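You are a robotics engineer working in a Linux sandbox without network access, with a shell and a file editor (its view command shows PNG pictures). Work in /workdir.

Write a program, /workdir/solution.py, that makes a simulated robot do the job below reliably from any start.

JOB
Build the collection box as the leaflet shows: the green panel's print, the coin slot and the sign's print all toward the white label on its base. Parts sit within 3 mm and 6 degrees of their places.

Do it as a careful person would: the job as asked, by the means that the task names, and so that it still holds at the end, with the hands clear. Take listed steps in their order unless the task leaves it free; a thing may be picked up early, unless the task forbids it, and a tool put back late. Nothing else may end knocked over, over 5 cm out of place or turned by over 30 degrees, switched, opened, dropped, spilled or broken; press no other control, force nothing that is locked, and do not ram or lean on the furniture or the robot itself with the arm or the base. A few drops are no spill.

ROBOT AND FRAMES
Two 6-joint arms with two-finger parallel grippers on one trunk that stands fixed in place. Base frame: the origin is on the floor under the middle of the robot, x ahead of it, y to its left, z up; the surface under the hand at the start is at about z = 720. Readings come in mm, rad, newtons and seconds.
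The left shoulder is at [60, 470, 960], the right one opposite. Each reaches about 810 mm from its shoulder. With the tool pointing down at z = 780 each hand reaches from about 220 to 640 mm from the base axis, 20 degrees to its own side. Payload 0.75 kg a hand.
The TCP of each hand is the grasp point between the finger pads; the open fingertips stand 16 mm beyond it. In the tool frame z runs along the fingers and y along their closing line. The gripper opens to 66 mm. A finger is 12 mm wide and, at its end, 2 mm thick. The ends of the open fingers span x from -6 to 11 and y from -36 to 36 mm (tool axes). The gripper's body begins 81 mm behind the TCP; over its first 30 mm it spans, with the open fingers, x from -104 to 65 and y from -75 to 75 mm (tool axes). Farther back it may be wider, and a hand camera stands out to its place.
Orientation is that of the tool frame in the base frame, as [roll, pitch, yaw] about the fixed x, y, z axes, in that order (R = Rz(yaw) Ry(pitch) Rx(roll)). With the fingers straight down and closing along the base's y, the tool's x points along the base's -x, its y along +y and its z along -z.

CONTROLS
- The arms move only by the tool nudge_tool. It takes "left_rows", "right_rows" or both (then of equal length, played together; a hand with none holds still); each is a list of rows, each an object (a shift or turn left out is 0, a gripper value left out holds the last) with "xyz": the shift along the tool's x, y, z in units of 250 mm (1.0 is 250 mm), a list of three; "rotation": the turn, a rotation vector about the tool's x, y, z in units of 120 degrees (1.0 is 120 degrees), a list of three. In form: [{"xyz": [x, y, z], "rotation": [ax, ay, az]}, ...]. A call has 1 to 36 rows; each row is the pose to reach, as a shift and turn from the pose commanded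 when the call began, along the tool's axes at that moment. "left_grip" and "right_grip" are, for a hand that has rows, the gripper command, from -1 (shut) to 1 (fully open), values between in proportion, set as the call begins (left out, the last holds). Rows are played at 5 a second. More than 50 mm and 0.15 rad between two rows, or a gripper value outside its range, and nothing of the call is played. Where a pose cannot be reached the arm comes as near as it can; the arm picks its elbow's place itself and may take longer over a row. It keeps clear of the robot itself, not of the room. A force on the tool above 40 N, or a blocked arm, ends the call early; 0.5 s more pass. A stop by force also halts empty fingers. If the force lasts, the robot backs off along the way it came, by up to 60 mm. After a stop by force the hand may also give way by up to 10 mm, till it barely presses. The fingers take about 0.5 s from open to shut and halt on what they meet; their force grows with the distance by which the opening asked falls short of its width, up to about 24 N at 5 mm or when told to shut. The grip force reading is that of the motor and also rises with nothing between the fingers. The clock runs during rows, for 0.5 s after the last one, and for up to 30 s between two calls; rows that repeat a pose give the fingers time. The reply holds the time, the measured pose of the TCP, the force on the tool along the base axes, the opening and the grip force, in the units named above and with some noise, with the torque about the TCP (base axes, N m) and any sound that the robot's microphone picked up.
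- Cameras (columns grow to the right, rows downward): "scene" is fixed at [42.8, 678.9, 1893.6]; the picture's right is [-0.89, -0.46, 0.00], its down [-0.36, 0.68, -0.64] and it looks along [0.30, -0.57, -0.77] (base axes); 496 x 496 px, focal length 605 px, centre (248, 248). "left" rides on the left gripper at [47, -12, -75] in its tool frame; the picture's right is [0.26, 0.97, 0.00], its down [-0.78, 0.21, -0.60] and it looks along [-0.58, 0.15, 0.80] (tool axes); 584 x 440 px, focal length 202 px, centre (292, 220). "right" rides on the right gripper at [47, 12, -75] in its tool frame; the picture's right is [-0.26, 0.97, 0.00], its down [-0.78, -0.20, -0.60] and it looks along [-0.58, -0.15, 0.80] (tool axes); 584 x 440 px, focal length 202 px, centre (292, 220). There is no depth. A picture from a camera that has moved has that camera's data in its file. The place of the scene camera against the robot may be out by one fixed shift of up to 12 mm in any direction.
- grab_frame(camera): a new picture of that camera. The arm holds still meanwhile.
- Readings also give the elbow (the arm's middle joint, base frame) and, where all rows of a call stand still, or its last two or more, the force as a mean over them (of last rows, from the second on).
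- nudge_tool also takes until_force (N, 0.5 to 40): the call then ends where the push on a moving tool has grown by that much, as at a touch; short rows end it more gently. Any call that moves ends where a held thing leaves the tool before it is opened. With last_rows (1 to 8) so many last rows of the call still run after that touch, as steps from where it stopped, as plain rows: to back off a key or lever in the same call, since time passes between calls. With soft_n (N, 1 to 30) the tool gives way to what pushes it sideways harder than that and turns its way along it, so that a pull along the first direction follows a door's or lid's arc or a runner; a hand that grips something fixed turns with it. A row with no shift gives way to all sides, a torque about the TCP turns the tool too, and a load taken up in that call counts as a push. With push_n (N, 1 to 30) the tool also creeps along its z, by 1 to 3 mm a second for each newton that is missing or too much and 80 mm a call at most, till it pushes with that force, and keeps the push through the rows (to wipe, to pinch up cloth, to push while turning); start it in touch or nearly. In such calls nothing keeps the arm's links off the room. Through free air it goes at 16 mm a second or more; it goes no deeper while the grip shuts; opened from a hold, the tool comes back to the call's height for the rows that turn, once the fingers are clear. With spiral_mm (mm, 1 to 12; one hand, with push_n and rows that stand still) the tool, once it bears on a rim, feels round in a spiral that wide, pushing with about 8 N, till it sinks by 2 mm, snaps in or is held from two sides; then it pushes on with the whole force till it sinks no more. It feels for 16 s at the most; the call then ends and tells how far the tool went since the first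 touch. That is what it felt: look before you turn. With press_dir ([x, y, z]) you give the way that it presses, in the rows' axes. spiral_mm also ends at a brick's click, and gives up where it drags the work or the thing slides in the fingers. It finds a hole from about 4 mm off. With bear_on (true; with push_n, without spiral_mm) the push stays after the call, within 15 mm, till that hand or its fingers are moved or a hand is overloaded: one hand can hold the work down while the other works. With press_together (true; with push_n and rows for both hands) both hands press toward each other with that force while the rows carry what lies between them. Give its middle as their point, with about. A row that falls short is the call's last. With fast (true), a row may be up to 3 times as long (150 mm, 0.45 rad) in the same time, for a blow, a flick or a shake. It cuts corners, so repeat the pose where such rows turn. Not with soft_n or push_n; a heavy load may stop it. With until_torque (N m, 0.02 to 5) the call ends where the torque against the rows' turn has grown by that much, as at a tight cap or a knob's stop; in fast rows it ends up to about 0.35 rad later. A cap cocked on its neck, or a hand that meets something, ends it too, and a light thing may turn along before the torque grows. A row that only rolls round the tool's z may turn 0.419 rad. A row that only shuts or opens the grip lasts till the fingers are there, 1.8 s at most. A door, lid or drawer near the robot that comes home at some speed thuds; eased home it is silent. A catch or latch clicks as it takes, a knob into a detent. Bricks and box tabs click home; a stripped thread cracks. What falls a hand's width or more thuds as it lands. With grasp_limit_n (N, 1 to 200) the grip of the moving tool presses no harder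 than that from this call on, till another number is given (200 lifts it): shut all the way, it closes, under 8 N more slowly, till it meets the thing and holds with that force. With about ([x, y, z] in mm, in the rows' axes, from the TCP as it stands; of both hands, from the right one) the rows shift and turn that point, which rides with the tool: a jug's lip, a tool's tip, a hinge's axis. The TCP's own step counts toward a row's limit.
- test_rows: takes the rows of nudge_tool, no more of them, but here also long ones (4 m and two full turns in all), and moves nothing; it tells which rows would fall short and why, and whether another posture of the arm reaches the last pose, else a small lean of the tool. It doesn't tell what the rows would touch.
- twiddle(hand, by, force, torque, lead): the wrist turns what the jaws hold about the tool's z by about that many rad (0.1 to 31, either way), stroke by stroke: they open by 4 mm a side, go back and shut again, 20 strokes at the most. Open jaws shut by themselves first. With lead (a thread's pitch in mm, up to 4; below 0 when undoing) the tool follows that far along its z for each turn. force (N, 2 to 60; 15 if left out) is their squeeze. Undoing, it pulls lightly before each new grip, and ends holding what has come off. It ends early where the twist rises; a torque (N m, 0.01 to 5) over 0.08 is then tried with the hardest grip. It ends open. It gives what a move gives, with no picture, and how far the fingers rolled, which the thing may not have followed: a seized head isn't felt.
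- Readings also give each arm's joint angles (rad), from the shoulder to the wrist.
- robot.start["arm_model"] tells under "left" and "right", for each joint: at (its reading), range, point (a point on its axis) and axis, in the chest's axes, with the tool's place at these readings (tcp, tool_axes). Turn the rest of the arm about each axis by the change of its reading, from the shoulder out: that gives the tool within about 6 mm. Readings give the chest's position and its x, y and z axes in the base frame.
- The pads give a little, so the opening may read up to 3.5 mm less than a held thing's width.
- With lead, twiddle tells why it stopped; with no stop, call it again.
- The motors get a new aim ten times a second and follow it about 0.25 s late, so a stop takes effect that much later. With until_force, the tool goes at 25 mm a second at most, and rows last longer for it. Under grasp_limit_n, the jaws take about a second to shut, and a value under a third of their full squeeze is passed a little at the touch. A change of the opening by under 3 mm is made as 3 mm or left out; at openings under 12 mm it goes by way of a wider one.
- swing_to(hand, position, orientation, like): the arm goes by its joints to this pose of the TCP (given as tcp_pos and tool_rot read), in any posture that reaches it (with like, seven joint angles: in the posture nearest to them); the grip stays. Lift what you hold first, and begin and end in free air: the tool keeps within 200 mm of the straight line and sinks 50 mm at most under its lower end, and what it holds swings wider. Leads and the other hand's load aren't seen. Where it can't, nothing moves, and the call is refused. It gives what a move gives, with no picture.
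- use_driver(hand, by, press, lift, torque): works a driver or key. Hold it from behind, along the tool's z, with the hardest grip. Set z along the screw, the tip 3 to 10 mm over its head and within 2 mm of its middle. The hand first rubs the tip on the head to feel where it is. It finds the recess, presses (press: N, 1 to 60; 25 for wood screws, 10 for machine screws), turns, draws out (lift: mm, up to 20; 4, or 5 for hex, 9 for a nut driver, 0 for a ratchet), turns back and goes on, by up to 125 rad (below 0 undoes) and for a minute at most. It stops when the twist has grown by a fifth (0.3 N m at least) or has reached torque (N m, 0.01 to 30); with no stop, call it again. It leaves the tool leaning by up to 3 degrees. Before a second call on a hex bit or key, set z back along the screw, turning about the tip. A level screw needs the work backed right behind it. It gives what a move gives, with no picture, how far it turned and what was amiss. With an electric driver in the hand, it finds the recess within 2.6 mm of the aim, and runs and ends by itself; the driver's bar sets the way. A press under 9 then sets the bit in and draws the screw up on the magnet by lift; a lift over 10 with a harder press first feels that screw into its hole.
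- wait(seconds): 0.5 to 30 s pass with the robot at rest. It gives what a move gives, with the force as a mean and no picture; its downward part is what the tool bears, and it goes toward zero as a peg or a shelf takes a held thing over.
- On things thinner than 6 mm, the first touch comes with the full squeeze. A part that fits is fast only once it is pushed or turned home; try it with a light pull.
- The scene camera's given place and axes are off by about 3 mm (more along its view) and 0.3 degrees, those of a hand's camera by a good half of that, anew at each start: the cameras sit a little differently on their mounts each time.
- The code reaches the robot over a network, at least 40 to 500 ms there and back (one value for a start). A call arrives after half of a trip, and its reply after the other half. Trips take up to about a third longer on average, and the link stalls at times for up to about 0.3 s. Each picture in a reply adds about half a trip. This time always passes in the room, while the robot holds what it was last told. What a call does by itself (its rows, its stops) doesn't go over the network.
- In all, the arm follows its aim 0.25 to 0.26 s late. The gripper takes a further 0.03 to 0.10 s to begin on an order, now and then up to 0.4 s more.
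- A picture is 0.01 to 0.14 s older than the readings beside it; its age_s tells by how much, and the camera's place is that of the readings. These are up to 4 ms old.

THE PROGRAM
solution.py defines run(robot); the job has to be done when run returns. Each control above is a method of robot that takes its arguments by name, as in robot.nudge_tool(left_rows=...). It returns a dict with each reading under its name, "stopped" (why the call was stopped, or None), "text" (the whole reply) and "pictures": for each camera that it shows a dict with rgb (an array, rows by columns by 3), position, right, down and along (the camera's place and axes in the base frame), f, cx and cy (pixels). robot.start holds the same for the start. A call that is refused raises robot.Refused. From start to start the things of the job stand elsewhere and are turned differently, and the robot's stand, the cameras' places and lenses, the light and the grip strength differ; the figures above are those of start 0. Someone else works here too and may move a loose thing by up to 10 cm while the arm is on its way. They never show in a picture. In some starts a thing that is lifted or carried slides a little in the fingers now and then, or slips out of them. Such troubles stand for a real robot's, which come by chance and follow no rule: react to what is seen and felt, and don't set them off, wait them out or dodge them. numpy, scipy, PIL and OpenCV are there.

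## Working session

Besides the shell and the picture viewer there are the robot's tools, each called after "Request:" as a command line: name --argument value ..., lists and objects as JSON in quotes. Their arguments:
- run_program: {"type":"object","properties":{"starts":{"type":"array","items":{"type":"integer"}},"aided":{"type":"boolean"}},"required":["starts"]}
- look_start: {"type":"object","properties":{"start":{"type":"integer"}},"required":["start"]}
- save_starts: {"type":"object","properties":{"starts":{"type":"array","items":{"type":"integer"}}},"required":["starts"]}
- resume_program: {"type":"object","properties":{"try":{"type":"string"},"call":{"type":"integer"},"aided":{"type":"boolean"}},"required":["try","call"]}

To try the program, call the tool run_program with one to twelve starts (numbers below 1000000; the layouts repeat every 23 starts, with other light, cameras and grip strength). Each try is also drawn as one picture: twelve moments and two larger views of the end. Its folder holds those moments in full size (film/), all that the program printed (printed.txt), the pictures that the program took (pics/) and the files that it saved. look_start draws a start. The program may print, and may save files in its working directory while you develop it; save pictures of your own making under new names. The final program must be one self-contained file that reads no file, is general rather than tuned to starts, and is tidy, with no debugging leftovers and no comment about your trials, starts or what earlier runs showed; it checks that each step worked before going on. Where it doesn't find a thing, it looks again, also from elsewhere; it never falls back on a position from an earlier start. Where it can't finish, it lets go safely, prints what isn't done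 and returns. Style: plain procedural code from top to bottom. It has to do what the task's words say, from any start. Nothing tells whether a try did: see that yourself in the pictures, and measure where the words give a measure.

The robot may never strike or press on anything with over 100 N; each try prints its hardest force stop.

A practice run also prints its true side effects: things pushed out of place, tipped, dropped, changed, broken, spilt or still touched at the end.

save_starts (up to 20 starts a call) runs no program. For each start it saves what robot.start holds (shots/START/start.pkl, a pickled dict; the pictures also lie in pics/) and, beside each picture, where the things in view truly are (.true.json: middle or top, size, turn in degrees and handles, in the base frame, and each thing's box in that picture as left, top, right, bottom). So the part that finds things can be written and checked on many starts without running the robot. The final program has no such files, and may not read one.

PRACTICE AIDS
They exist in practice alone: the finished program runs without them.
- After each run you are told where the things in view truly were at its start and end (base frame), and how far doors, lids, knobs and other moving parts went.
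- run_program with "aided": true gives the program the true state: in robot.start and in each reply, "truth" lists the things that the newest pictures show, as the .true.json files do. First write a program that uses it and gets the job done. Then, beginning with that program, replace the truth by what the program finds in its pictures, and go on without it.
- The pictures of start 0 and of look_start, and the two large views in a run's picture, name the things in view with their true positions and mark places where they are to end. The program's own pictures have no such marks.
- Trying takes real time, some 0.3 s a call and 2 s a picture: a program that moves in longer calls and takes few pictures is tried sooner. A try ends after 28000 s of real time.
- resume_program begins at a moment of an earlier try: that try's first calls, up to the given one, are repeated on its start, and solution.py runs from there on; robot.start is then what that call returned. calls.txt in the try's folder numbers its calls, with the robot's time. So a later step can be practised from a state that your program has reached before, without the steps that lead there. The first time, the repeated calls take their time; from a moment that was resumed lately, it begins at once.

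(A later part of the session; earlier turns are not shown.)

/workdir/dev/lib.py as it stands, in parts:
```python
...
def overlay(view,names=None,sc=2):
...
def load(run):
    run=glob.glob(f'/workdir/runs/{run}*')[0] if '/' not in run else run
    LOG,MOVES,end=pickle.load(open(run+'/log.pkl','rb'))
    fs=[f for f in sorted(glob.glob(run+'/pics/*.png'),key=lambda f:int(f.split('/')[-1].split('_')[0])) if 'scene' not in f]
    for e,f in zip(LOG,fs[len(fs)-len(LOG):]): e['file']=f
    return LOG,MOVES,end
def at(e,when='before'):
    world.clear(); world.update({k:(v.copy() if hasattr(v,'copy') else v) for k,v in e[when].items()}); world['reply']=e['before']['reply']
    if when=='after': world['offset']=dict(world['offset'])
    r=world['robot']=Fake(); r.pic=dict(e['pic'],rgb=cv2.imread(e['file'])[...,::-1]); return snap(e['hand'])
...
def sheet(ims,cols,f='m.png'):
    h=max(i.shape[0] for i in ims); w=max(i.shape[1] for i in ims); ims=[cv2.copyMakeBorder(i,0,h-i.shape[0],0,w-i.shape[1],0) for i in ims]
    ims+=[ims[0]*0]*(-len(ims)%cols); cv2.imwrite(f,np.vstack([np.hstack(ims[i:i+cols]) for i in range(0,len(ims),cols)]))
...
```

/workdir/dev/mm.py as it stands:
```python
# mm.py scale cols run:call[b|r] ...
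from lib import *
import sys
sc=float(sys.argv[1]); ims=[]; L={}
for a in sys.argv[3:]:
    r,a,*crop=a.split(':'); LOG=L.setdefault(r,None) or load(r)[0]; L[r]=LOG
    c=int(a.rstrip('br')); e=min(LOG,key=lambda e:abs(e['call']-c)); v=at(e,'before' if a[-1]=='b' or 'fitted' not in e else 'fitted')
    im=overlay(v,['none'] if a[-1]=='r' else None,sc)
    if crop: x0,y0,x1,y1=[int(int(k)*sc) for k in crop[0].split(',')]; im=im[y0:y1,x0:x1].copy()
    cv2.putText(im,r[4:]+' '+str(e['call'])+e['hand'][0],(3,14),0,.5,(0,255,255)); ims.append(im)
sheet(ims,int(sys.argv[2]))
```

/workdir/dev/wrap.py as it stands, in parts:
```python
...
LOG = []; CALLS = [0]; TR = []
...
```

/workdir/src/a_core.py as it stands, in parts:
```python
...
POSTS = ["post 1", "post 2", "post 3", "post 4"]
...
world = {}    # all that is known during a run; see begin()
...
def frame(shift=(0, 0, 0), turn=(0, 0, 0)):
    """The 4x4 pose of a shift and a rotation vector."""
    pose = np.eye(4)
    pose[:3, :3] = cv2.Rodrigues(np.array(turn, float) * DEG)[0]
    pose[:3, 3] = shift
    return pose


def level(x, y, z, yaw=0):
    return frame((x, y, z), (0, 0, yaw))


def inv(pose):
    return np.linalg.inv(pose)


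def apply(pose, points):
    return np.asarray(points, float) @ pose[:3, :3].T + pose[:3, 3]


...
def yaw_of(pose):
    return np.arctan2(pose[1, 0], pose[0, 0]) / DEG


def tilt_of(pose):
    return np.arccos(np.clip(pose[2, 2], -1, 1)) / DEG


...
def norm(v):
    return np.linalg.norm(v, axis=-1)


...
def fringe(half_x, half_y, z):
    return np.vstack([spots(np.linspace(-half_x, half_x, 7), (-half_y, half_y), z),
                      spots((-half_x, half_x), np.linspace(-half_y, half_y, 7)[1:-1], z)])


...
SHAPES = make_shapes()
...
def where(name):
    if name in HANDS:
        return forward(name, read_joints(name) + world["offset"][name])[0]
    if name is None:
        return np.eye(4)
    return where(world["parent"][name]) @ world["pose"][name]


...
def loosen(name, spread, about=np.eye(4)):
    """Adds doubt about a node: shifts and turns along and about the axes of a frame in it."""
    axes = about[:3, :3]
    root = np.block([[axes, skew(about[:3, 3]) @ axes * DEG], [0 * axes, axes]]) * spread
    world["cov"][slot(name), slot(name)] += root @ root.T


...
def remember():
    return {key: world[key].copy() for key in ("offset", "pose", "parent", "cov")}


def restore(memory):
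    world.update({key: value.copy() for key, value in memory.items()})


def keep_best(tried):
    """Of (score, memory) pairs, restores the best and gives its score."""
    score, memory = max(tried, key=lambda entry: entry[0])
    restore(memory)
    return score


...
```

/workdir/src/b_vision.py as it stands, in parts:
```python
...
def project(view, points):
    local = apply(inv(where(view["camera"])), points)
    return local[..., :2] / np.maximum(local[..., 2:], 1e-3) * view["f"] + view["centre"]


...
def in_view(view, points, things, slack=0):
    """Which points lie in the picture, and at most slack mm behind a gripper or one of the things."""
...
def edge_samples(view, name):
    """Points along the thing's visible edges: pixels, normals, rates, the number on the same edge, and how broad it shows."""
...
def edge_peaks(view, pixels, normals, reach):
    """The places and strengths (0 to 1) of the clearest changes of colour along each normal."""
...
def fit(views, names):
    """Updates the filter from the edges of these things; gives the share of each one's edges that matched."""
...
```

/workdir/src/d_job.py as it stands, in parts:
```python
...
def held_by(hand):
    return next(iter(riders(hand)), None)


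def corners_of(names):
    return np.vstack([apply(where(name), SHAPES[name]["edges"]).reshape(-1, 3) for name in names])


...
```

```bash
cd /workdir/dev; python3 sm.py 018 | cut -c1-1100; grep -h "END" ../runs/018*/trace.txt | cut -c1-150
```

```text
018_start101 drag-r drag-r | p1@46 h.. | p2@89 h.. | p3@131 h.. !slid 3/1@169 h.. | p4@193 h.. h.. h.. h.. h.. | back@298 h... | first@341 h... | second@381 h... pr0.91 | front@427 h... | lid@466 h... pr0.23 | sign@509 h... END@554
018_start104 NO-base@2 NO-base@4 NO-postblock@9 NO-panelblock@9 drag-r refound-base@14 drag-r | p1@43 h. !slid 1/5@76. h.. h.. h.. h.. h.. h.. h.. h.. h.. h.. END@282
018_start108 NO-signblock@2 NO-signblock@4 drag-r | p1@29 h... | p2@73 !slid 3/1@92 h.. | p3@115 h.. | p4@156 h.. | back@188 !slid 3/0@201 h... | first@229 !slid 3/1@240 h... | second@268 h... pr0.84 | front@310 h... | lid@357 !unseen 21.40@376 !unseen 21.40@380 !unseen 21.40@384 !unseen 21.40@388 !unseen 21.40@392 !slid 4/0@396 !unseen 21.40@402 !unseen 21.40@407 NO-base@408 NO-base@410 NO-base@412 NO-base@414 NO-base@416 NO-base@418 {419 stopped in row 7 (right hand): the arm was blocked (hand on the other arm} NO-base@420 !unseen 21.20@425 !unseen 21.20@429 !unseen 21.20@433 !unseen 21.20@437 {439 stopped in row 35 (left hand): the force on the tool changed by as much a} END@444
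018_start117 drag-r | p1@30 h.. | p2@73 h.. h.. h... | p3@151 h.. | p4@189 !slid 15/5@205 h.. h.. | back@247 h... | first@293 h... | second@334 h... pr0.90 | front@376 h... | lid@416 | lid@424 refound-lid@426 | lid@427 h... !slid 1/5@466. !slid 1/5@469. h... pr0.26 | sign@500 h.... END@548
018_start200 NO-signblock@2 NO-panelblock@7 drag-r | p1@38 h.. | p2@81 h.. | p3@125 h.. | p4@167 h.. | back@205 h... | first@245 h... | second@289 h... pr0.80 | front@335 h... | lid@375 h... NO-base@416 NO-base@418 NO-base@420 NO-base@422 NO-base@424 NO-base@426 NO-base@428 h... h.. !slid 1/6@478. !slid 1/5@481. h... !slid 1/6@508. !slid 1/6@511. h.... !slid 0/5@542. h.. h.. !slid 0/6@587. !slid 0/6@590. h.... h... h.... h... {701 stopped in row 24 (left hand): the force on the tool changed by as much a} END@706
018_start201 NO-signblock@2 drag-r | p1@27 h.. | p2@69 h.. h.. h.. h.. h.. h.. | p3@200 !slid 5/1@212 h.. | p4@238 h.. | back@275 !slid 3/1@296 h... | first@317 !slid 3/2@337 h... | second@362 h... pr0.90 | front@405 h... | lid@446 h... pr0.21 | sign@489 !slid 10/3@504 h !slid 3/2@515... END@531
018_start202 NO-postblock@5 NO-panelblock@5 NO-postblock@7 drag-r | p1@32 h.. | p2@72 h.. | p3@115 h.. | p4@154 h.. | back@190 h... | first@236 h... | second@281 h... pr0.84 | front@327 h.. !slid 6/2@360. | lid@369 !unseen 21.60@392 NO-base@394 NO-base@396 NO-base@398 NO-base@400 NO-base@402 NO-base@404 NO-base@406 h... h.... h... NO-base@483 NO-base@485 NO-base@487 NO-base@489 NO-base@491 NO-base@493 NO-base@495 NO-base@497 NO-base@499 NO-base@501 NO-base@503 NO-base@505 NO-base@507 NO-base@509 NO-base@511 NO-base@513 NO-base@515 NO-base@517 NO-base@519 NO-base@521 NO-base@523 NO-base@525 NO-base@527 NO-base@529 NO-base@531 NO-base@533 NO-base@535 NO-base@537 NO-base@539 NO-base@541 NO-base@543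 NO-base@545 NO-base@547 NO-base@549 NO-base@551 NO-base@553 NO-base@555 NO-base@557 NO-base@559 NO-base@561 NO-base@563 NO-base@565 NO-base@567 NO-base@569 NO-base@571 NO-base@573 NO-base@575 NO-base@577 NO-base@579 NO-base@581 NO-base@583 NO-base@585 NO-base@587 NO-base@589 NO-base@591 NO-base@593 NO-base@595 NO-base@597 NO-base@599 NO-base@601 NO-base@603 NO-base@605 NO-base@607 NO-base@609
018_start203 drag-r refound-base@14 drag-r | p1@42 h.. | p2@84 !slid 4/0@102 h.. | p3@124 h.. | p4@164 h.. | back@200 !slid 3/1@220 h... | first@249 h..... | second@298 h... pr0.90 | front@344 h.. h... | lid@404 !slid 4/1@421 h... h... pr0.21 | sign@471 h... END@513
018_start205 drag-l | p1@30 h.. | p2@72 h.. | p3@115 h.. | p4@155 !slid 24/6@171 h.. h.. | back@212 h... h.... | first@283 h... | second@329 h... pr0.91 | front@373 h... | lid@414 {427 stopped in row 10 (left hand): the held thing left the tool; the commande} !slid 0/7@428 !lost 0.00@428 END@435
018_start206 NO-signblock@2 NO-signblock@4 NO-signblock@6 NO-signblock@8 NO-signblock@10 NO-signblock@12 END@15
554   781 END cpu 46.36 {'left': array([-2.1, -0.3, -0.3,  3.5,  0.6, -0.1]), 'right': array([ 0.1,  0.1, -0.8,  0.7, -1.1, -1. ])}
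282   473 END cpu 59.10 {'left': array([-0.3,  0.4, -1.1, -1.1,  1.9,  1.9]), 'right': array([-1.3,  1.3, -3. ,  1. ,  1.9,  0.2])}
444   778 END cpu 70.77 {'left': array([-0.7,  0.2, -0.8, -2.5, -0. ,  0.2]), 'right': array([-0.1,  0.6, -0.8, -2.5,  0.8,  0.5])}
548   806 END cpu 57.58 {'left': array([ 0.2, -0.5,  0.3, -1.3,  0.8, -0.2]), 'right': array([-0. , -0.2, -0.6,  0.3,  1.3,  1.9])}
706   951 END cpu 102.37 {'left': array([-0. , -0.5,  0.5, -5.1, -2.8,  1.3]), 'right': array([ 0.2, -0.3, -0.3, -2.3,  1.1, -0.6])}
531   806 END cpu 50.30 {'left': array([ 0.5,  0.1, -0.3, -2. , -1.7, -3.4]), 'right': array([-1.6, -0.1, -0.1,  3.4, -1.3,  0.7])}
879  1705 END cpu 549.54 {'left': array([ 1.8,  0.3, -0.5, -3.1, -1.1, -1.1]), 'right': array([-0.1,  0.1, -1.3, -2.5,  3.5, -5.6])}
513   909 END cpu 49.27 {'left': array([ 0.1, -0.1,  0.1, -0. , -0.7,  0.3]), 'right': array([-0.7,  0.6, -0.7,  0.6,  1.6,  0. ])}
435   877 END cpu 69.52 {'left': array([-0.7,  0. , -0. ,  1.1,  0. ,  2.1]), 'right': array([-0.1,  0.3, -0.6,  0.4,  0.6,  1.6])}
 15    31 END cpu 5.75 {'left': array([-0.1,  0.3, -0.5, -1.5, -1.1,  0.5]), 'right': array([ 0.,  0.,  0.,  0., -0., -0.])}
```

```bash
cd /workdir/runs; grep -E "hover|stroke|grip|in hand|left " 018_start104/trace.txt | cut -c1-170 | sed 's/  */ /g' | head -36; echo; grep -E "hover|stroke|grip|in hand|left " 018_start201/trace.txt | awk '$1>68 && $1<200' | cut -c1-170 | sed 's/  */ /g'; echo;  grep -E "hover|stroke|grip|in hand|left " 018_start101/trace.txt | awk '$1>190 && $1<296' | cut -c1-170 | sed 's/  */ /g'
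```

```text
 43 78 post 1 grip [ 5.02 0. 64.55 0. -165. 0. ] [0.51, 0.69, 0.22, 0.28]
 57 97 in hand [ 0.26 0.1 -0.17 0.11 0.12 0.16]
 70 116 hover [1. 1.] A[3.4 6. 7.4] B[3.3 6.1 9.4] turn[-5.5 5.5 0.4] base[377.2 -36. -93.2]
 73 120 stroke (1.5, -3, -6, 0.7) A[-0.4 4.2 7.9] B[-0.4 4.4 8.5] turn[-4.5 1.8 0.8] base[377.2 -36.2 -93.5]
 76 125 stroke (1.5, -3, -6, 0.7) A[-3.5 -1.6 6.8] B[-3.5 -1.4 6.6] turn[-3.6 -0.7 0.5] base[378. -36. -93.3]
 90 156 hover [1. 1.] A[3.3 3.4 5.1] B[3.2 3.3 6.9] turn[-5.3 5.3 -0.1] base[377.6 -35.8 -93.3]
 93 160 stroke (1.5, -3, -6, 0.7) A[2.2 0.6 3.4] B[2.1 0.7 5. ] turn[-3.8 4.4 0.4] base[377.6 -35.8 -93.5]
 96 166 stroke (1.5, -3, -6, 0.7) A[-4.6 -1.7 3.3] B[-4.6 -1.5 3.3] turn[-3.6 -0.3 0.6] base[378.1 -35.7 -93.5]
110 195 hover [1. 1.] A[2.5 2.2 2.1] B[2.5 2.1 3.8] turn[-5.1 4.7 -0.2] base[379.6 -36.1 -93.3]
113 200 stroke (1.5, -3, -6, 0.7) A[-2.3 -2.5 0.4] B[-2.3 -2.7 1.6] turn[-3.7 3.6 -0.3] base[380.3 -36.2 -93.1]
116 205 stroke (1.5, -3, -6, 0.7) A[-1.7 -4.3 0.3] B[-1.7 -4.3 1.2] turn[-3.5 2.6 0.2] base[379.3 -34.8 -93.1]
130 225 hover [1. 1.] A[1.2 0.6 1.6] B[1.2 0.5 3.3] turn[-4.6 4.7 -0.2] base[380.1 -34.5 -92.8]
133 229 stroke (1.5, -3, -6, 0.7) A[-2.7 -1.7 0.1] B[-2.7 -1.5 1.1] turn[-3.8 2.9 0.8] base[380.4 -34.4 -93.1]
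136 235 stroke (1.5, -3, -6, 0.7) A[-1.5 -1.3 0.3] B[-1.6 -1.2 1.5] turn[-4.1 3.5 0.5] base[380.7 -34.4 -93. ]
149 253 hover [1. 1.] A[2.7 2. 1.8] B[2.7 1.9 3.5] turn[-5.1 4.8 -0.1] base[380.6 -35.7 -93. ]
152 257 stroke (1.5, -3, -6, 0.7) A[-2.6 -2. 0.9] B[-2.7 -2. 2.2] turn[-3.7 3.7 -0. ] base[380.7 -35.7 -92.9]
155 268 stroke (1.5, -3, -6, 0.7) A[-3. -2.7 1.1] B[-3. -2.7 2.2] turn[-3.5 3.1 -0. ] base[380.9 -35.7 -92.9]
168 286 hover [1. 1.] A[2.7 2.4 2.2] B[2.6 2.4 3.9] turn[-5. 4.8 0.1] base[381. -35.5 -92.9]
171 290 stroke (1.5, -3, -6, 0.7) A[-1.7 -1.9 1. ] B[-1.7 -2. 1.9] turn[-3.4 2.6 -0.2] base[381.2 -35.7 -93. ]
174 296 stroke (1.5, -3, -6, 0.7) A[-4.5 -3.6 1.1] B[-4.5 -3.8 1.4] turn[-3.2 0.9 -0.4] base[381.4 -35.5 -92.8]
188 316 hover [1. 1.] A[2.3 2.3 1.1] B[2.2 2.2 2.8] turn[-4.9 5. 0.1] base[381.5 -35.8 -93. ]
191 320 stroke (1.5, -3, -6, 0.7) A[-1.4 -1.4 1.2] B[-1.4 -1.6 2.6] turn[-3.8 4.2 -0.3] base[381.5 -35.9 -92.8]
194 325 stroke (1.5, -3, -6, 0.7) A[-2.7 -2.7 1.1] B[-2.7 -2.6 2.4] turn[-3.4 3.8 0.5] base[381.8 -36. -92.9]
209 345 hover [1. 1.] A[2.8 3.1 2.2] B[2.8 3. 4. ] turn[-5.2 5.1 -0.1] base[382.1 -36.2 -92.8]
212 350 stroke (1.5, -3, -6, 0.7) A[-2.8 -2.1 1.3] B[-2.8 -2. 2.2] turn[-3.5 2.5 0.2] base[382.1 -36.4 -92.7]
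215 355 stroke (1.5, -3, -6, 0.7) A[-2.8 -3.2 1.4] B[-2.8 -3.3 2.4] turn[-3.5 2.9 -0.1] base[382.4 -36.3 -92.7]
229 374 hover [1. 1.] A[2.5 2. 2.3] B[2.4 2. 4.1] turn[-5. 5. 0.] base[382. -36.5 -92.8]
232 379 stroke (1.5, -3, -6, 0.7) A[-1.4 -2.8 1.2] B[-1.4 -2.8 2.4] turn[-3.5 3.5 -0.1] base[381.9 -36.6 -92.8]
235 385 stroke (1.5, -3, -6, 0.7) A[-2. -2.5 1.4] B[-2. -2.4 2.1] turn[-3.5 2.1 0.2] base[382.2 -36.7 -92.7]
245 400 hover [1. 1.] A[2.5 3.5 3. ] B[2.4 3.4 4.7] turn[-5.3 5. -0. ] base[382.5 -36.9 -92.8]
248 404 stroke (1.5, -3, -6, 0.7) A[-1.4 -2.2 1.2] B[-1.5 -2.3 2.7] turn[-3.9 4.1 -0.1] base[382.8 -37.1 -92.7]
251 410 stroke (1.5, -3, -6, 0.7) A[-1.3 -3.3 1.6] B[-1.3 -3.4 2.1] turn[-3.4 1.4 -0.3] base[382.6 -37. -92.6]
265 430 hover [1. 1.] A[2.5 1.7 2.1] B[2.4 1.6 3.8] turn[-4.9 4.9 -0. ] base[382.8 -37.3 -92.7]
268 434 stroke (1.5, -3, -6, 0.7) A[-1.5 -0.8 1.6] B[-1.6 -0.9 3. ] turn[-3.8 4.1 0.1] base[382.8 -37.4 -92.7]
271 440 stroke (1.5, -3, -6, 0.7) A[-2.7 -1.8 1.2] B[-2.7 -1.8 2.4] turn[-3.6 3.5 0.1] base[382.8 -37.4 -92.6]

 69 108 post 2 grip [ -0. -6. 66. 127.28 127.28 0. ] [0.43, 0.82, 0.38, 0.45]
 80 123 in hand [ 0.08 -0.86 -0.13 0.01 -0.08 0.15]
 91 138 hover [ 1. -1.] A[0.8 2.4 1.6] B[0.7 2.3 3.2] turn[4.9 4.6 0.2] base[359.9 -40.5 -90.3]
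 94 142 stroke (1.5, -3, -6, 0.7) A[-0. 0.2 -3.8] B[-0.1 0.3 -2.5] turn[ 4. 3.8 -0.3] base[359. -41.3 -89.8]
 97 147 stroke (1.5, -3, -6, 0.7) A[-0.5 0. -2.3] B[-0.6 -0. -0.8] turn[ 4. 4.1 -0. ] base[358.9 -41.6 -89.7]
109 164 hover [ 1. -1.] A[2.6 2.8 2.2] B[2.5 2.7 4. ] turn[4.9 5.1 0.1] base[358.6 -41.4 -89.6]
112 169 stroke (1.5, -3, -6, 0.7) A[ 0. 0.2 -3.9] B[-0. 0.4 -2.6] turn[ 4. 3.8 -0.7] base[357.8 -42.4 -88.9]
115 174 stroke (1.5, -3, -6, 0.7) A[ 0.2 -0.1 -3.8] B[ 0.1 0.2 -2.4] turn[ 3.6 3.9 -0.8] base[356.4 -43.5 -88. ]
126 190 hover [ 1. -1.] A[2.8 2.3 3.1] B[2.7 2.2 4.9] turn[5. 5.1 0.1] base[356.2 -43.4 -87.7]
129 194 stroke (1.5, -3, -6, 0.7) A[ 0.2 0.1 -3.7] B[ 0.1 0.5 -2.4] turn[ 4. 3.6 -1.1] base[354.6 -45.5 -86.5]
132 199 stroke (1.5, -3, -6, 0.7) A[ 0.2 0.2 -3.8] B[ 0.2 0.6 -2.5] turn[ 3.7 3.7 -1.3] base[352.9 -47.5 -85.2]
145 217 hover [ 1. -1.] A[4.1 2.8 3.4] B[4.1 2.8 5.2] turn[ 5.1 5.2 -0.1] base[352.9 -47.7 -85.2]
148 221 stroke (1.5, -3, -6, 0.7) A[-2.5 -1.8 -0.3] B[-2.6 -1.8 1. ] turn[ 3.8 3.7 -0.1] base[352.9 -47.7 -85.1]
151 226 stroke (1.5, -3, -6, 0.7) A[-3. -2.6 -0.5] B[-3.1 -2.6 0.8] turn[ 3.6 3.8 -0. ] base[353.2 -47.7 -85. ]
166 246 hover [ 1. -1.] A[2. 1.4 1. ] B[1.9 1.2 2.8] turn[4.8 5. 0.5] base[352.9 -47.8 -85.2]
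169 250 stroke (1.5, -3, -6, 0.7) A[-1.6 -1.8 -0.3] B[-1.6 -1.7 1. ] turn[ 3.7 3.8 -0.3] base[352.8 -47.9 -85. ]
172 256 stroke (1.5, -3, -6, 0.7) A[-0.8 -0.4 -2. ] B[-0.9 -0.4 -0.7] turn[ 3.9 3.8 -0.1] base[352.5 -48.4 -84.8]
184 273 hover [ 1. -1.] A[2.3 2.2 3.5] B[2.2 2.1 5.2] turn[4.9 4.8 0.1] base[352.1 -49. -84.4]
187 277 stroke (1.5, -3, -6, 0.7) A[ 0.1 0.1 -4.1] B[ 0.1 0.3 -2.8] turn[ 3.9 3.8 -0.9] base[351.2 -50. -83.5]
190 281 stroke (3.5, 0, -16, 0) A[ -0.2 0.1 -16.2] B[ -0.2 0.1 -16.2] turn[-0. -0. 0.] base[351.1 -50.1 -83.4]
196 289 left 0.93 [ 0.1 -0.21 -0.46] [ 0.13 -0.19 1.08]

193 286 post 4 grip [ 1. 0. 66. 0. 180. 0.] [0.57, 0.89, 0.61, 0.73]
204 299 in hand [ 0.25 0.14 0.93 0.39 -0.23 0.19]
212 312 hover [-1. -1.] A[1.8 2.6 2.5] B[1.7 2.6 4.2] turn[ 5. -4.9 0.1] base[355.4 -50.7 -99.6]
215 316 stroke (1.5, -3, -6, 0.7) A[-0.9 -0.6 -2.5] B[-0.9 -0.7 -1.2] turn[ 4. -3.8 0.1] base[355. -50.2 -99.5]
218 321 stroke (1.5, -3, -6, 0.7) A[-1.1 -0.7 -2.7] B[-1.2 -0.7 -1.3] turn[ 4. -3.9 0.2] base[354.8 -50. -99.4]
234 339 hover [-1. -1.] A[1. 1.3 1.9] B[1. 1.3 3.6] turn[ 4.8 -4.9 0.1] base[354.3 -49.6 -99.4]
237 343 stroke (1.5, -3, -6, 0.7) A[-1.4 -0.5 -2.8] B[-1.5 -0.5 -1.6] turn[ 4. -3.4 0.2] base[354.3 -49.3 -99.3]
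240 348 stroke (1.5, -3, -6, 0.7) A[-1.8 -0.4 -3. ] B[-1.8 -0.4 -1.8] turn[ 4.3 -3.5 0.3] base[354. -48.6 -99.3]
253 364 hover [-1. -1.] A[3.6 2.9 3.5] B[3.5 2.8 5.3] turn[ 5.1 -5.1 -0.1] base[353.7 -48.3 -99.4]
256 368 stroke (1.5, -3, -6, 0.7) A[-1.6 -0.4 -3. ] B[-1.6 -0.3 -1.9] turn[ 4.1 -3.2 0.3] base[353.7 -48.1 -99.4]
259 373 stroke (1.5, -3, -6, 0.7) A[-1.7 -0.5 -3. ] B[-1.8 -0.4 -1.8] turn[ 4.1 -3.6 0.3] base[353.7 -48. -99.3]
269 386 hover [-1. -1.] A[3.3 2.4 3.5] B[3.2 2.3 5.4] turn[ 5. -5.2 -0.1] base[353.5 -47.7 -99.3]
272 390 stroke (1.5, -3, -6, 0.7) A[-1.2 -0.1 -3.4] B[-1.3 -0.2 -2.3] turn[ 4.2 -3.1 0.1] base[353. -47.5 -99.2]
275 395 stroke (1.5, -3, -6, 0.7) A[-2.6 -3.2 -1.7] B[-2.7 -3.2 -0.4] turn[ 3.3 -3.5 0.1] base[353. -47.4 -99.2]
285 408 hover [-1. -1.] A[1.7 2.2 3.5] B[1.7 2.1 5.2] turn[ 5. -4.9 -0.1] base[353.1 -48. -99.2]
288 412 stroke (1.5, -3, -6, 0.7) A[-0.8 0.2 -6.2] B[-0.8 0.1 -4.9] turn[ 3.9 -3.9 0.1] base[352.1 -48.8 -98.9]
291 416 stroke (3.5, 0, -16, 0) A[ -0.9 0. -17. ] B[ -0.9 0.2 -17. ] turn[0.1 0.1 0.5] base[351.9 -48.8 -99. ]
```

```bash
cd /workdir/dev; cat > t30.py <<'E'
# estimated against true place of the held part, in the base's frame
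from lib import *
import sys
def things(e):
    t=e['truth']; return t['things'] if isinstance(t,dict) else t
TN={'post':'grooved post','back':'back panel','firs':'side pane','seco':'side pane','fron':'front panel','lid':'slotted lid','sign':'egg-shaped sign'}
for a in sys.argv[1:]:
    run,lo,hi=a.split(':'); LOG=load(run)[0]; print(run)
    for e,b in zip(LOG,LOG[1:]):
        if not (int(lo)<=e['call']<=int(hi) and b['call']==e['call']+1 and b['hand']!=e['hand'] and 'fitted' in e): continue
        world.clear(); world.update(e['fitted']); name=held_by(e['hand'])
        if not name: continue
        T=things(e)+things(b); base=[x for x in T if x['name']=='collection box base']; H=SHAPES[name]['edges'][...,2].max()
        c=apply(where(name),(0,0,H/2)); P=[x for x in T if x['name']==TN[name[:4]]]
        if not P or not base: continue
        p=min(P,key=lambda x:norm(np.array(x['centre'])-c)); B=level(*base[0]['centre'][:2],720,base[0]['yaw'])
        tr=apply(inv(B),p['centre']); es=apply(inv(where('base')),c)
        print(b['call'],name,'est',es.round(1),'est-true',(es-tr).round(1),'tilt %.0f/%d'%(tilt_of(where(name)),p['tilt']),'yaw %.0f'%((yaw_of(where(name))-yaw_of(where('base'))-p['yaw']+base[0]['yaw']+45)%90-45),'foot %.1f/%d'%(corners_of([name])[:,2].min(),p['foot_top_z'][0]))
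E
python3 t30.py 018_start104:100:200 018_start101:205:292; python3 mm.py 3 4 018_start104:148:200,90,360,290 018_start104:149:190,90,350,290 018_start104:151:200,90,360,290 018_start104:152:190,90,350,290
```

```text
018_start104
102 post 1 est [-42.8  45.9 215. ] est-true [-7.6 -1.7  2. ] tilt 6/5 yaw 1 foot 875.9/874
106 post 1 est [-47.1  45.8  90.2] est-true [-10.9  -0.8   0.2] tilt 8/6 yaw 1 foot 750.9/750
113 post 1 est [-41.6  42.1  83.4] est-true [-11.4  -1.4   0.4] tilt 5/4 yaw 1 foot 744.5/744
116 post 1 est [-40.1  43.6  83.2] est-true [-10.9  -0.9   1.2] tilt 4/3 yaw 0 foot 744.4/744
122 post 1 est [-45.2  45.8 220.1] est-true [-8.  -1.9  1.1] tilt 7/6 yaw 0 foot 880.8/880
126 post 1 est [-48.2  46.   94.8] est-true [-11.   -0.7   1.8] tilt 8/6 yaw 1 foot 755.6/754
133 post 1 est [-42.6  42.2  83.1] est-true [-10.3  -1.3   0.1] tilt 5/3 yaw 1 foot 744.2/744
136 post 1 est [-42.6  42.8  83.3] est-true [-10.4  -0.8   0.3] tilt 5/3 yaw 0 foot 744.3/744
142 post 1 est [-43.6  47.7 219.3] est-true [-8.5 -1.9  2.3] tilt 7/5 yaw 1 foot 880.1/878
145 post 1 est [-47.5  46.1  94.1] est-true [-11.3  -0.5   2.1] tilt 8/5 yaw 0 foot 754.8/753
152 post 1 est [-42.3  41.6  84. ] est-true [-12.   0.   1.] tilt 5/3 yaw -0 foot 745.0/744
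155 post 1 est [-41.8  41.8  84.1] est-true [-11.5  -0.7   2.1] tilt 5/2 yaw -0 foot 745.2/744
161 post 1 est [-43.6  46.  218.8] est-true [-9.4 -2.6  1.8] tilt 6/5 yaw -0 foot 879.7/878
165 post 1 est [-46.3  45.3  94.2] est-true [-12.1  -1.3   2.2] tilt 7/5 yaw -0 foot 754.9/753
171 post 1 est [-42.6  43.7  83.9] est-true [-11.4  -0.9   1.9] tilt 4/2 yaw -0 foot 745.1/744
174 post 1 est [-41.   42.7  83.7] est-true [-11.7  -0.8   1.7] tilt 3/1 yaw -0 foot 745.2/744
180 post 1 est [-43.7  46.7 216.9] est-true [-9.6 -2.9  0.9] tilt 7/5 yaw -0 foot 877.8/877
184 post 1 est [-46.1  43.1  93.1] est-true [-11.9  -2.5   1.1] tilt 7/5 yaw 0 foot 754.0/753
191 post 1 est [-42.7  42.3  84.3] est-true [-11.4  -2.2   1.3] tilt 6/4 yaw 1 foot 745.3/744
194 post 1 est [-41.8  41.4  84.1] est-true [-11.6  -2.2   1.1] tilt 5/3 yaw 0 foot 745.2/744
200 post 1 est [-45.1  46.  218.4] est-true [-10.   -3.6   0.4] tilt 7/5 yaw -0 foot 879.2/878
018_start101
208 post 4 est [ 51.3 -49.4 220.7] est-true [ 0.1 -0.5  1.7] tilt 7/7 yaw 0 foot 881.5/880
211 post 4 est [ 50.4 -50.7  91.8] est-true [-0.3  0.3 -0.2] tilt 7/8 yaw 1 foot 752.5/753
215 post 4 est [ 52.7 -52.8  80.6] est-true [-0.1 -1.2 -0.4] tilt 5/6 yaw -0 foot 741.6/742
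218 post 4 est [ 52.8 -53.1  80.4] est-true [ 0.  -1.5 -0.6] tilt 6/6 yaw 0 foot 741.4/742
224 post 4 est [ 51.6 -48.9 219.1] est-true [ 0.6 -1.   0.1] tilt 7/7 yaw 1 foot 880.0/880
230 post 4 est [ 50.1 -50.   89.6] est-true [ 0.9 -0.8 -0.4] tilt 7/6 yaw -0 foot 750.5/751
237 post 4 est [ 52.6 -53.   80.2] est-true [ 0.8 -1.2 -0.8] tilt 5/5 yaw 0 foot 741.3/742
240 post 4 est [ 52.8 -53.3  80. ] est-true [ 1.  -1.6 -1. ] tilt 5/6 yaw 0 foot 741.1/742
246 post 4 est [ 51.5 -47.9 220.1] est-true [ 1.6 -0.9  0.1] tilt 8/8 yaw 0 foot 880.9/881
249 post 4 est [ 49.3 -52.   91.5] est-true [ 0.6 -0.7 -0.5] tilt 7/7 yaw -0 foot 752.3/753
256 post 4 est [ 52.6 -52.9  80. ] est-true [ 0.8 -1.1 -1. ] tilt 5/5 yaw 0 foot 741.1/742
259 post 4 est [ 52.6 -53.5  80. ] est-true [ 0.6 -0.7 -1. ] tilt 5/6 yaw 0 foot 741.1/742
265 post 4 est [ 51.4 -48.9 220.7] est-true [ 1.3 -0.8  0.7] tilt 8/8 yaw 0 foot 881.5/881
268 post 4 est [ 48.8 -51.6  91.2] est-true [ 0.2 -0.3 -0.8] tilt 7/7 yaw 1 foot 752.0/753
272 post 4 est [ 52.4 -52.4  79.6] est-true [ 0.6 -0.6 -1.4] tilt 5/5 yaw -0 foot 740.7/742
275 post 4 est [ 54.5 -54.2  81.3] est-true [ 0.5 -0.8 -1.7] tilt 5/5 yaw 0 foot 742.5/744
281 post 4 est [ 50.6 -49.1 221.8] est-true [ 1.5 -0.9 -0.2] tilt 8/7 yaw -0 foot 882.6/882
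284 post 4 est [ 50.3 -50.9  91.2] est-true [ 0.8 -0.8 -0.8] tilt 7/7 yaw 1 foot 752.0/753
288 post 4 est [ 51.8 -52.7  76.9] est-true [ 1.  -0.8 -1.1] tilt 5/6 yaw -0 foot 737.9/739
291 post 4 est [ 48.  -48.9  65. ] est-true [ 1.  -1.3 -1. ] tilt 0/1 yaw -1 foot 727.1/728
```

View /workdir/dev/m.png

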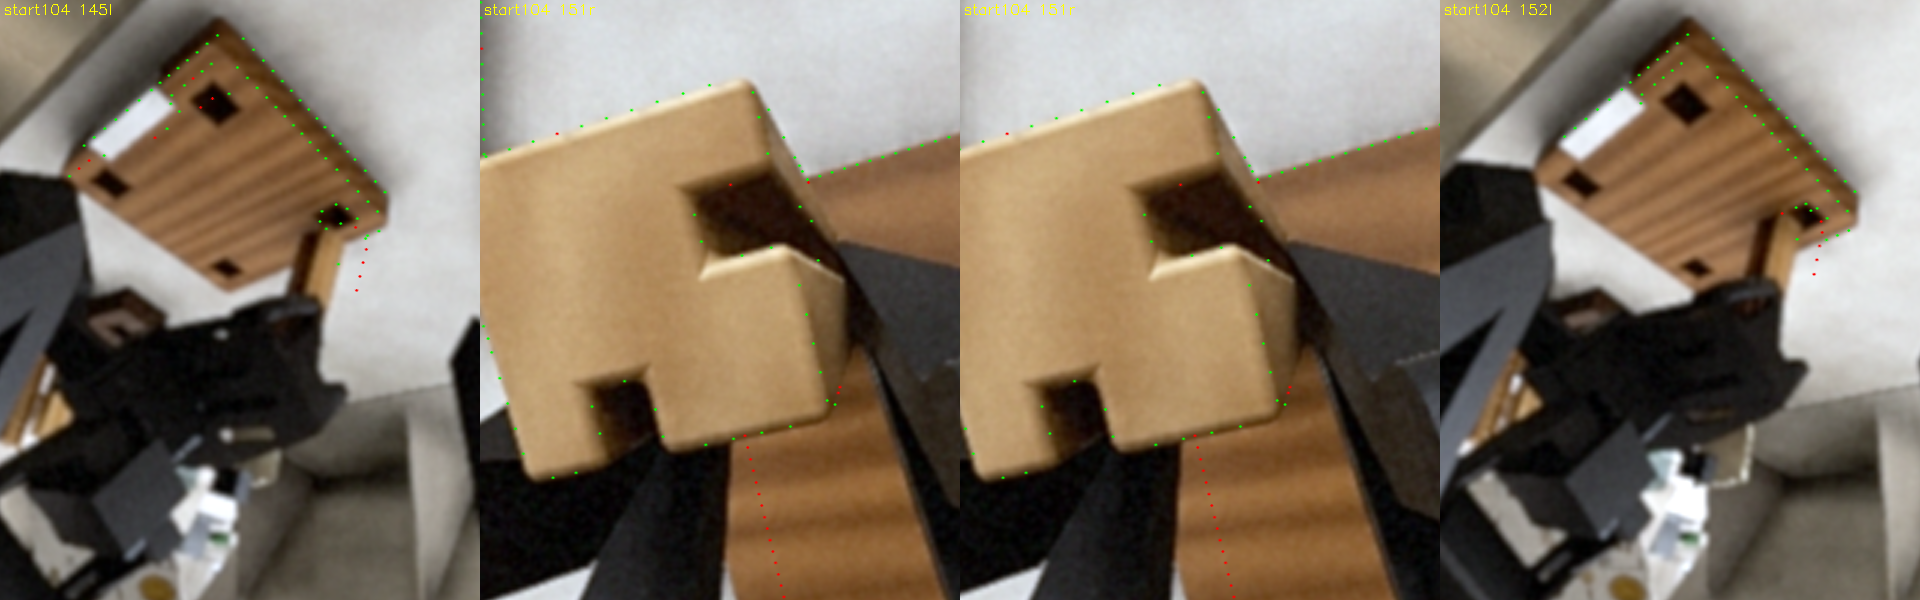

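```bash
cd /workdir/dev; head -34 ../runs/018_start104/trace.txt | cut -c1-130 | sed 's/  */ /g'; cat > t31.py <<'E'
# crops round a thing: t31.py scale cols name run:call ...
from lib import *
import sys
sc=float(sys.argv[1]); ims=[]; L={}; name=sys.argv[3].replace('_',' '); R=int(240/sc)
for a in sys.argv[4:]:
    r,a=a.split(':'); LOG=L.setdefault(r,None) or load(r)[0]; L[r]=LOG
    c=int(a.rstrip('br')); i=min(range(len(LOG)),key=lambda i:abs(LOG[i]['call']-c)); e=LOG[i]
    if 'fitted' not in e: e['fitted']=dict(LOG[i+1]['before'])
    v=at(e,'before' if a[-1]=='b' else 'fitted'); im=overlay(v,['none'] if a[-1]=='r' else None,sc)
    px=project(v,apply(where(name),[(0,0,40)]))[0].astype(int); x0,y0=[int(np.clip(k-R,0,m-2*R)*sc) for k,m in zip(px,(584,440))]
    im=im[y0:y0+480,x0:x0+480].copy(); cv2.putText(im,r[4:]+' '+str(e['call'])+e['hand'][0],(3,14),0,.5,(0,255,255)); ims.append(im)
sheet(ims,int(sys.argv[2]))
E
python3 t31.py 2.5 4 base 018_start104:6 018_start104:17 018_start104:38 018_start104:40 
```

```text
 2 2 detect base False 
 2 2 detect lid True [ 528.04 150.79 720. -0. -0. -111.1 ]
 2 2 detect sign block True [400.44 341.52 719.96 0. -0.01 89.58]
 4 7 detect base False 
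 6 10 detect base True [ 521.13 -28.51 720.02 -0. 0.01 -101.45]
 6 10 fit l 0.94 base=0.94(0.4)
 9 16 detect post block False 
 9 16 detect panel block False 
 9 16 fit r 0.59 base=0.59(5.0)
 9 16 fit r 0.72 base=0.72(22.9)
 9 16 fit r 0.72 base=0.72(22.8) col 0.34/0.3
 11 22 detect post block True [ 426.39 -307.87 720. -0. -0. -99.79]
 11 22 detect panel block True [ 584.81 -308.79 719.98 0.01 0. -88.26]
 11 22 fit r 0.76 base=0.76(6.1)
 11 22 fit r 0.76 base=0.76(6.2)
 11 22 fit r 0.76 base=0.76(6.4) col 0.31/0.0
 11 22 drag right [362. -30. 720. 0. 0. -90.] [ 65.2 -50.7 32. 127.28 127.28 0. ]
 14 35 fit r 0.57 base=0.57(1.9)
 14 35 fit r 0.58 base=0.58(1.9)
 14 35 fit r 0.59 base=0.59(6.6)
 14 35 detect base True [ 539.18 -31.48 720. 0. -0. -100.14]
 17 38 fit r 0.95 base=0.95(0.4)
 17 38 drag right [362. -30. 720. 0. 0. -90.] [ 65.2 -50.7 32. 127.28 127.28 0. ]
 19 42 fit r 0.95 base=0.95(1.4)
 24 48 fit r 0.85 base=0.85(1.7)
 24 48 fit r 0.87 base=0.87(1.9)
 24 48 fit r 0.86 base=0.86(1.9)
 29 53 fit r 0.86 base=0.86(1.2)
 29 53 fit r 0.88 base=0.88(1.3)
 29 53 fit r 0.87 base=0.87(1.6)
 32 59 gap 13.50
 38 70 fit r 0.97 base=0.97(2.2)
 40 74 fit l 0.83 base=0.83(7.5)
 40 74 fit l 0.83 base=0.83(7.5)
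```

View /workdir/dev/m.png

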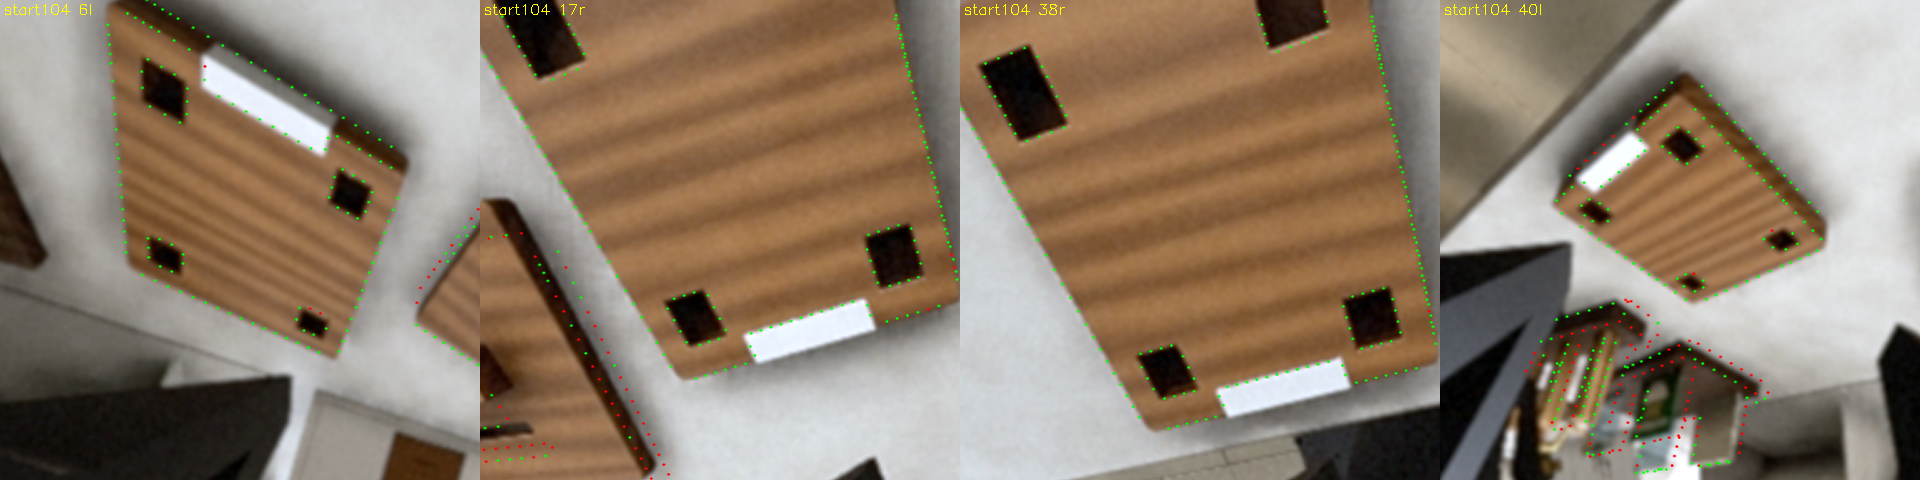

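```bash
cd /workdir/dev; awk '$1>=40 && $1<=73' ../runs/018_start104/trace.txt | grep -v "block" | cut -c1-130 | sed 's/  */ /g'; python3 t31.py 3 4 base 018_start104:61b 018_start104:61 018_start104:66 018_start104:65
```

```text
 40 74 fit l 0.83 base=0.83(7.5)
 40 74 fit l 0.83 base=0.83(7.5)
 40 74 fit l 0.89 base=0.89(11.9)
 43 78 grooves [0.18 0.08 2.38 0.24]
 43 78 post 1 grip [ 5.02 0. 64.55 0. -165. 0. ] [0.51, 0.69, 0.22, 0.28]
 54 92 gap 19.10
 57 97 fit r 0.90 p1=0.90(0.8)
 57 97 in hand [ 0.26 0.1 -0.17 0.11 0.12 0.16]
 58 97 fit l 0.85 base=0.85(1.3)
 58 97 fit l 0.85 base=0.85(1.1)
 58 97 fit l 0.84 base=0.84(1.1)
 61 102 fit l 0.84 base=0.84(0.1)
 61 102 fit l 0.84 base=0.84(0.5)
 61 102 fit l 0.68 base=0.68(17.2)
 61 102 fit rl 0.83 p1=0.86(0.6) base=0.79(9.3)
 66 109 fit l 0.83 base=0.83(0.2)
 66 109 fit l 0.81 base=0.81(0.7)
 66 109 fit l 0.82 base=0.82(0.6)
 66 109 fit rl 0.79 p1=0.88(0.3) base=0.73(2.7)
 70 116 hover [1. 1.] A[3.4 6. 7.4] B[3.3 6.1 9.4] turn[-5.5 5.5 0.4] base[377.2 -36. -93.2]
 73 120 fit l 0.83 base=0.83(0.2)
 73 120 fit l 0.83 base=0.83(4.9)
 73 120 fit l 0.68 base=0.68(16.2)
 73 120 fit rl 0.79 p1=0.88(1.7) base=0.71(2.8)
 73 120 stroke (1.5, -3, -6, 0.7) A[-0.4 4.2 7.9] B[-0.4 4.4 8.5] turn[-4.5 1.8 0.8] base[377.2 -36.2 -93.5]
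```

View /workdir/dev/m.png

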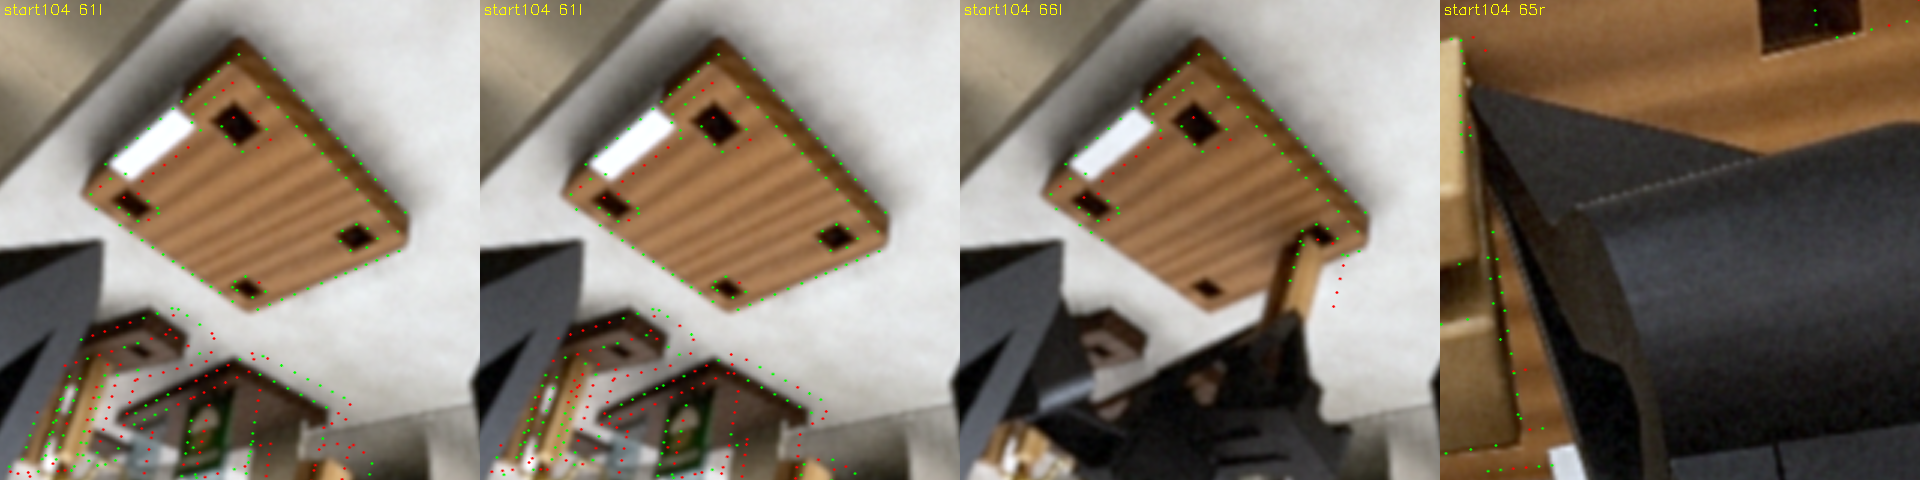

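```bash
cd /workdir/dev; cat > t32.py <<'E'
# collects right and wrong minima of box views, with their raw peaks
from lib import *
import sys
def raw(v,names):
    out=[]
    for n in names:
        px,nr,_,cnt,br=edge_samples(v,n)
        if not len(px): continue
        pl,st=edge_peaks(v,px,nr,6); out.append((pl/br[:,None],25*(st/(1-st))**(2/3),cnt))
    return [np.concatenate([o[k] for o in out]) for k in range(3)] if out else None
rng=np.random.default_rng(1); R=[]
for run in sys.argv[2:]:
    LOG=load(run)[0]; es=[e for e in LOG if 'fitted' in e and any('base' in f for f in e['fits']) and e['call']>12]
    if '104' in run: es=[e for e in es if e['hand']=='left' and e['call']<70]
    for k in rng.permutation(len(es))[:9]:
        e=es[k]; v=at(e,'fitted'); names=['base']+[p for p in POSTS+['lid'] if world['parent'][p]=='base']
        if '104' in run:
            m=remember(); t=[]
            for _ in range(12): loosen(e['hand'],2*np.ones(6)); t.append((fit([v],names)['all'],remember())); restore(m)
            keep_best(t)
        loosen(e['hand'],.2*np.ones(6))
        if fit([v],names)['all']<.8: continue
        mem=remember(); pts=apply(where('base'),fringe(60,60,24)); p0=project(v,pts); good=raw(v,names); bad=[]
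        seen=in_view(v,pts,[])
        if seen.sum()<4: continue
        for _ in range(25):
            world['pose']['base']=world['pose']['base']@frame(rng.normal(size=3)*(4,4,3),rng.normal(size=3)*1.2); loosen('base',[1.5,1.5,1.5,.6,.6,.6])
            s=fit([v],names)['all']; d=norm(project(v,apply(where('base'),fringe(60,60,24)))-p0)[seen].max()
            if d>3 and s>.5: bad.append(raw(v,names))
            restore(mem)
        if bad: R.append((run,e['call'],e['hand'],good,bad))
pickle.dump(R,open(sys.argv[1],'wb'))
E
export OMP_NUM_THREADS=1; (python3 t32.py r1.pkl 017_start104 018_start104 018_start101 018_start108 018_start117 017_start114 & python3 t32.py r2.pkl 018_start200 018_start201 018_start202 018_start203 018_start205 017_start122; wait)
cat > t33.py <<'E'
import pickle,numpy as np
R=pickle.load(open('r1.pkl','rb'))+pickle.load(open('r2.pkl','rb')); print(len(R))
def score(x,c,p,w,loc,hard):
    pl,h,n=x; s=h**p/(h**p+c**p)
    if loc: s=s*(h/(h.max(1,keepdims=True)+1e-6))**loc
    m=(s*np.exp(-.5*(pl/.8)**2)).max(1)
    if hard: m=m>.25
    ww=(n+3.)**-w; return (m*ww).sum()/(ww.sum()+5*ww.mean())
for args in [(25,1.5,0,0,1),(25,1.5,0,0,0),(50,1.5,0,0,0),(100,1,0,0,0),(25,1.5,.5,0,0),(50,1.5,.5,0,0),(50,1.5,1,0,0),(100,1,1,0,0),(25,1.5,0,.5,0),(25,1.5,0,1,0),(25,1.5,.5,1,0),(25,1.5,0,1,1),(25,1.5,.5,1,1),(40,2,.5,0,1),(40,2,.5,0,0)]:
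    g=np.array([score(r[3],*args) for r in R]); b=np.array([max(score(x,*args) for x in r[4]) for r in R])
    print(args,'right',np.percentile(g,[2,10,50,90]).round(2),'ratio',np.percentile(b/g,[50,75,90,97,100]).round(2),'wrong',np.percentile(b,[50,90,100]).round(2))
E
python3 t33.py
```

```text
91
(25, 1.5, 0, 0, 1) right [0.82 0.85 0.91 0.96] ratio [0.74 0.82 0.96 1.07 1.07] wrong [0.68 0.87 0.96]
(25, 1.5, 0, 0, 0) right [0.59 0.63 0.69 0.77] ratio [0.69 0.79 0.97 1.02 1.03] wrong [0.47 0.65 0.82]
(50, 1.5, 0, 0, 0) right [0.47 0.51 0.56 0.65] ratio [0.64 0.78 0.98 1.03 1.04] wrong [0.37 0.56 0.72]
(100, 1, 0, 0, 0) right [0.32 0.36 0.39 0.46] ratio [0.65 0.78 0.98 1.02 1.03] wrong [0.26 0.39 0.52]
(25, 1.5, 0.5, 0, 0) right [0.57 0.62 0.69 0.78] ratio [0.67 0.79 0.93 1.06 1.09] wrong [0.46 0.63 0.82]
(50, 1.5, 0.5, 0, 0) right [0.46 0.5  0.56 0.67] ratio [0.63 0.78 0.9  1.1  1.11] wrong [0.35 0.53 0.72]
(50, 1.5, 1, 0, 0) right [0.45 0.47 0.55 0.66] ratio [0.61 0.75 0.9  1.17 1.2 ] wrong [0.34 0.5  0.71]
(100, 1, 1, 0, 0) right [0.31 0.33 0.39 0.47] ratio [0.61 0.75 0.9  1.16 1.19] wrong [0.24 0.36 0.52]
(25, 1.5, 0, 0.5, 0) right [0.56 0.61 0.66 0.74] ratio [0.64 0.78 0.96 1.02 1.03] wrong [0.42 0.63 0.81]
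(25, 1.5, 0, 1, 0) right [0.54 0.59 0.64 0.73] ratio [0.62 0.77 0.96 1.02 1.03] wrong [0.4  0.62 0.81]
(25, 1.5, 0.5, 1, 0) right [0.52 0.57 0.63 0.73] ratio [0.6  0.76 0.9  1.09 1.1 ] wrong [0.39 0.59 0.8 ]
(25, 1.5, 0, 1, 1) right [0.75 0.78 0.85 0.93] ratio [0.65 0.77 0.95 1.1  1.16] wrong [0.56 0.83 0.95]
(25, 1.5, 0.5, 1, 1) right [0.72 0.77 0.85 0.93] ratio [0.62 0.76 0.91 1.17 1.27] wrong [0.54 0.81 0.94]
(40, 2, 0.5, 0, 1) right [0.75 0.78 0.87 0.94] ratio [0.67 0.79 0.92 1.17 1.22] wrong [0.58 0.82 0.96]
(40, 2, 0.5, 0, 0) right [0.53 0.57 0.64 0.75] ratio [0.62 0.78 0.91 1.1  1.12] wrong [0.4  0.59 0.79]
```

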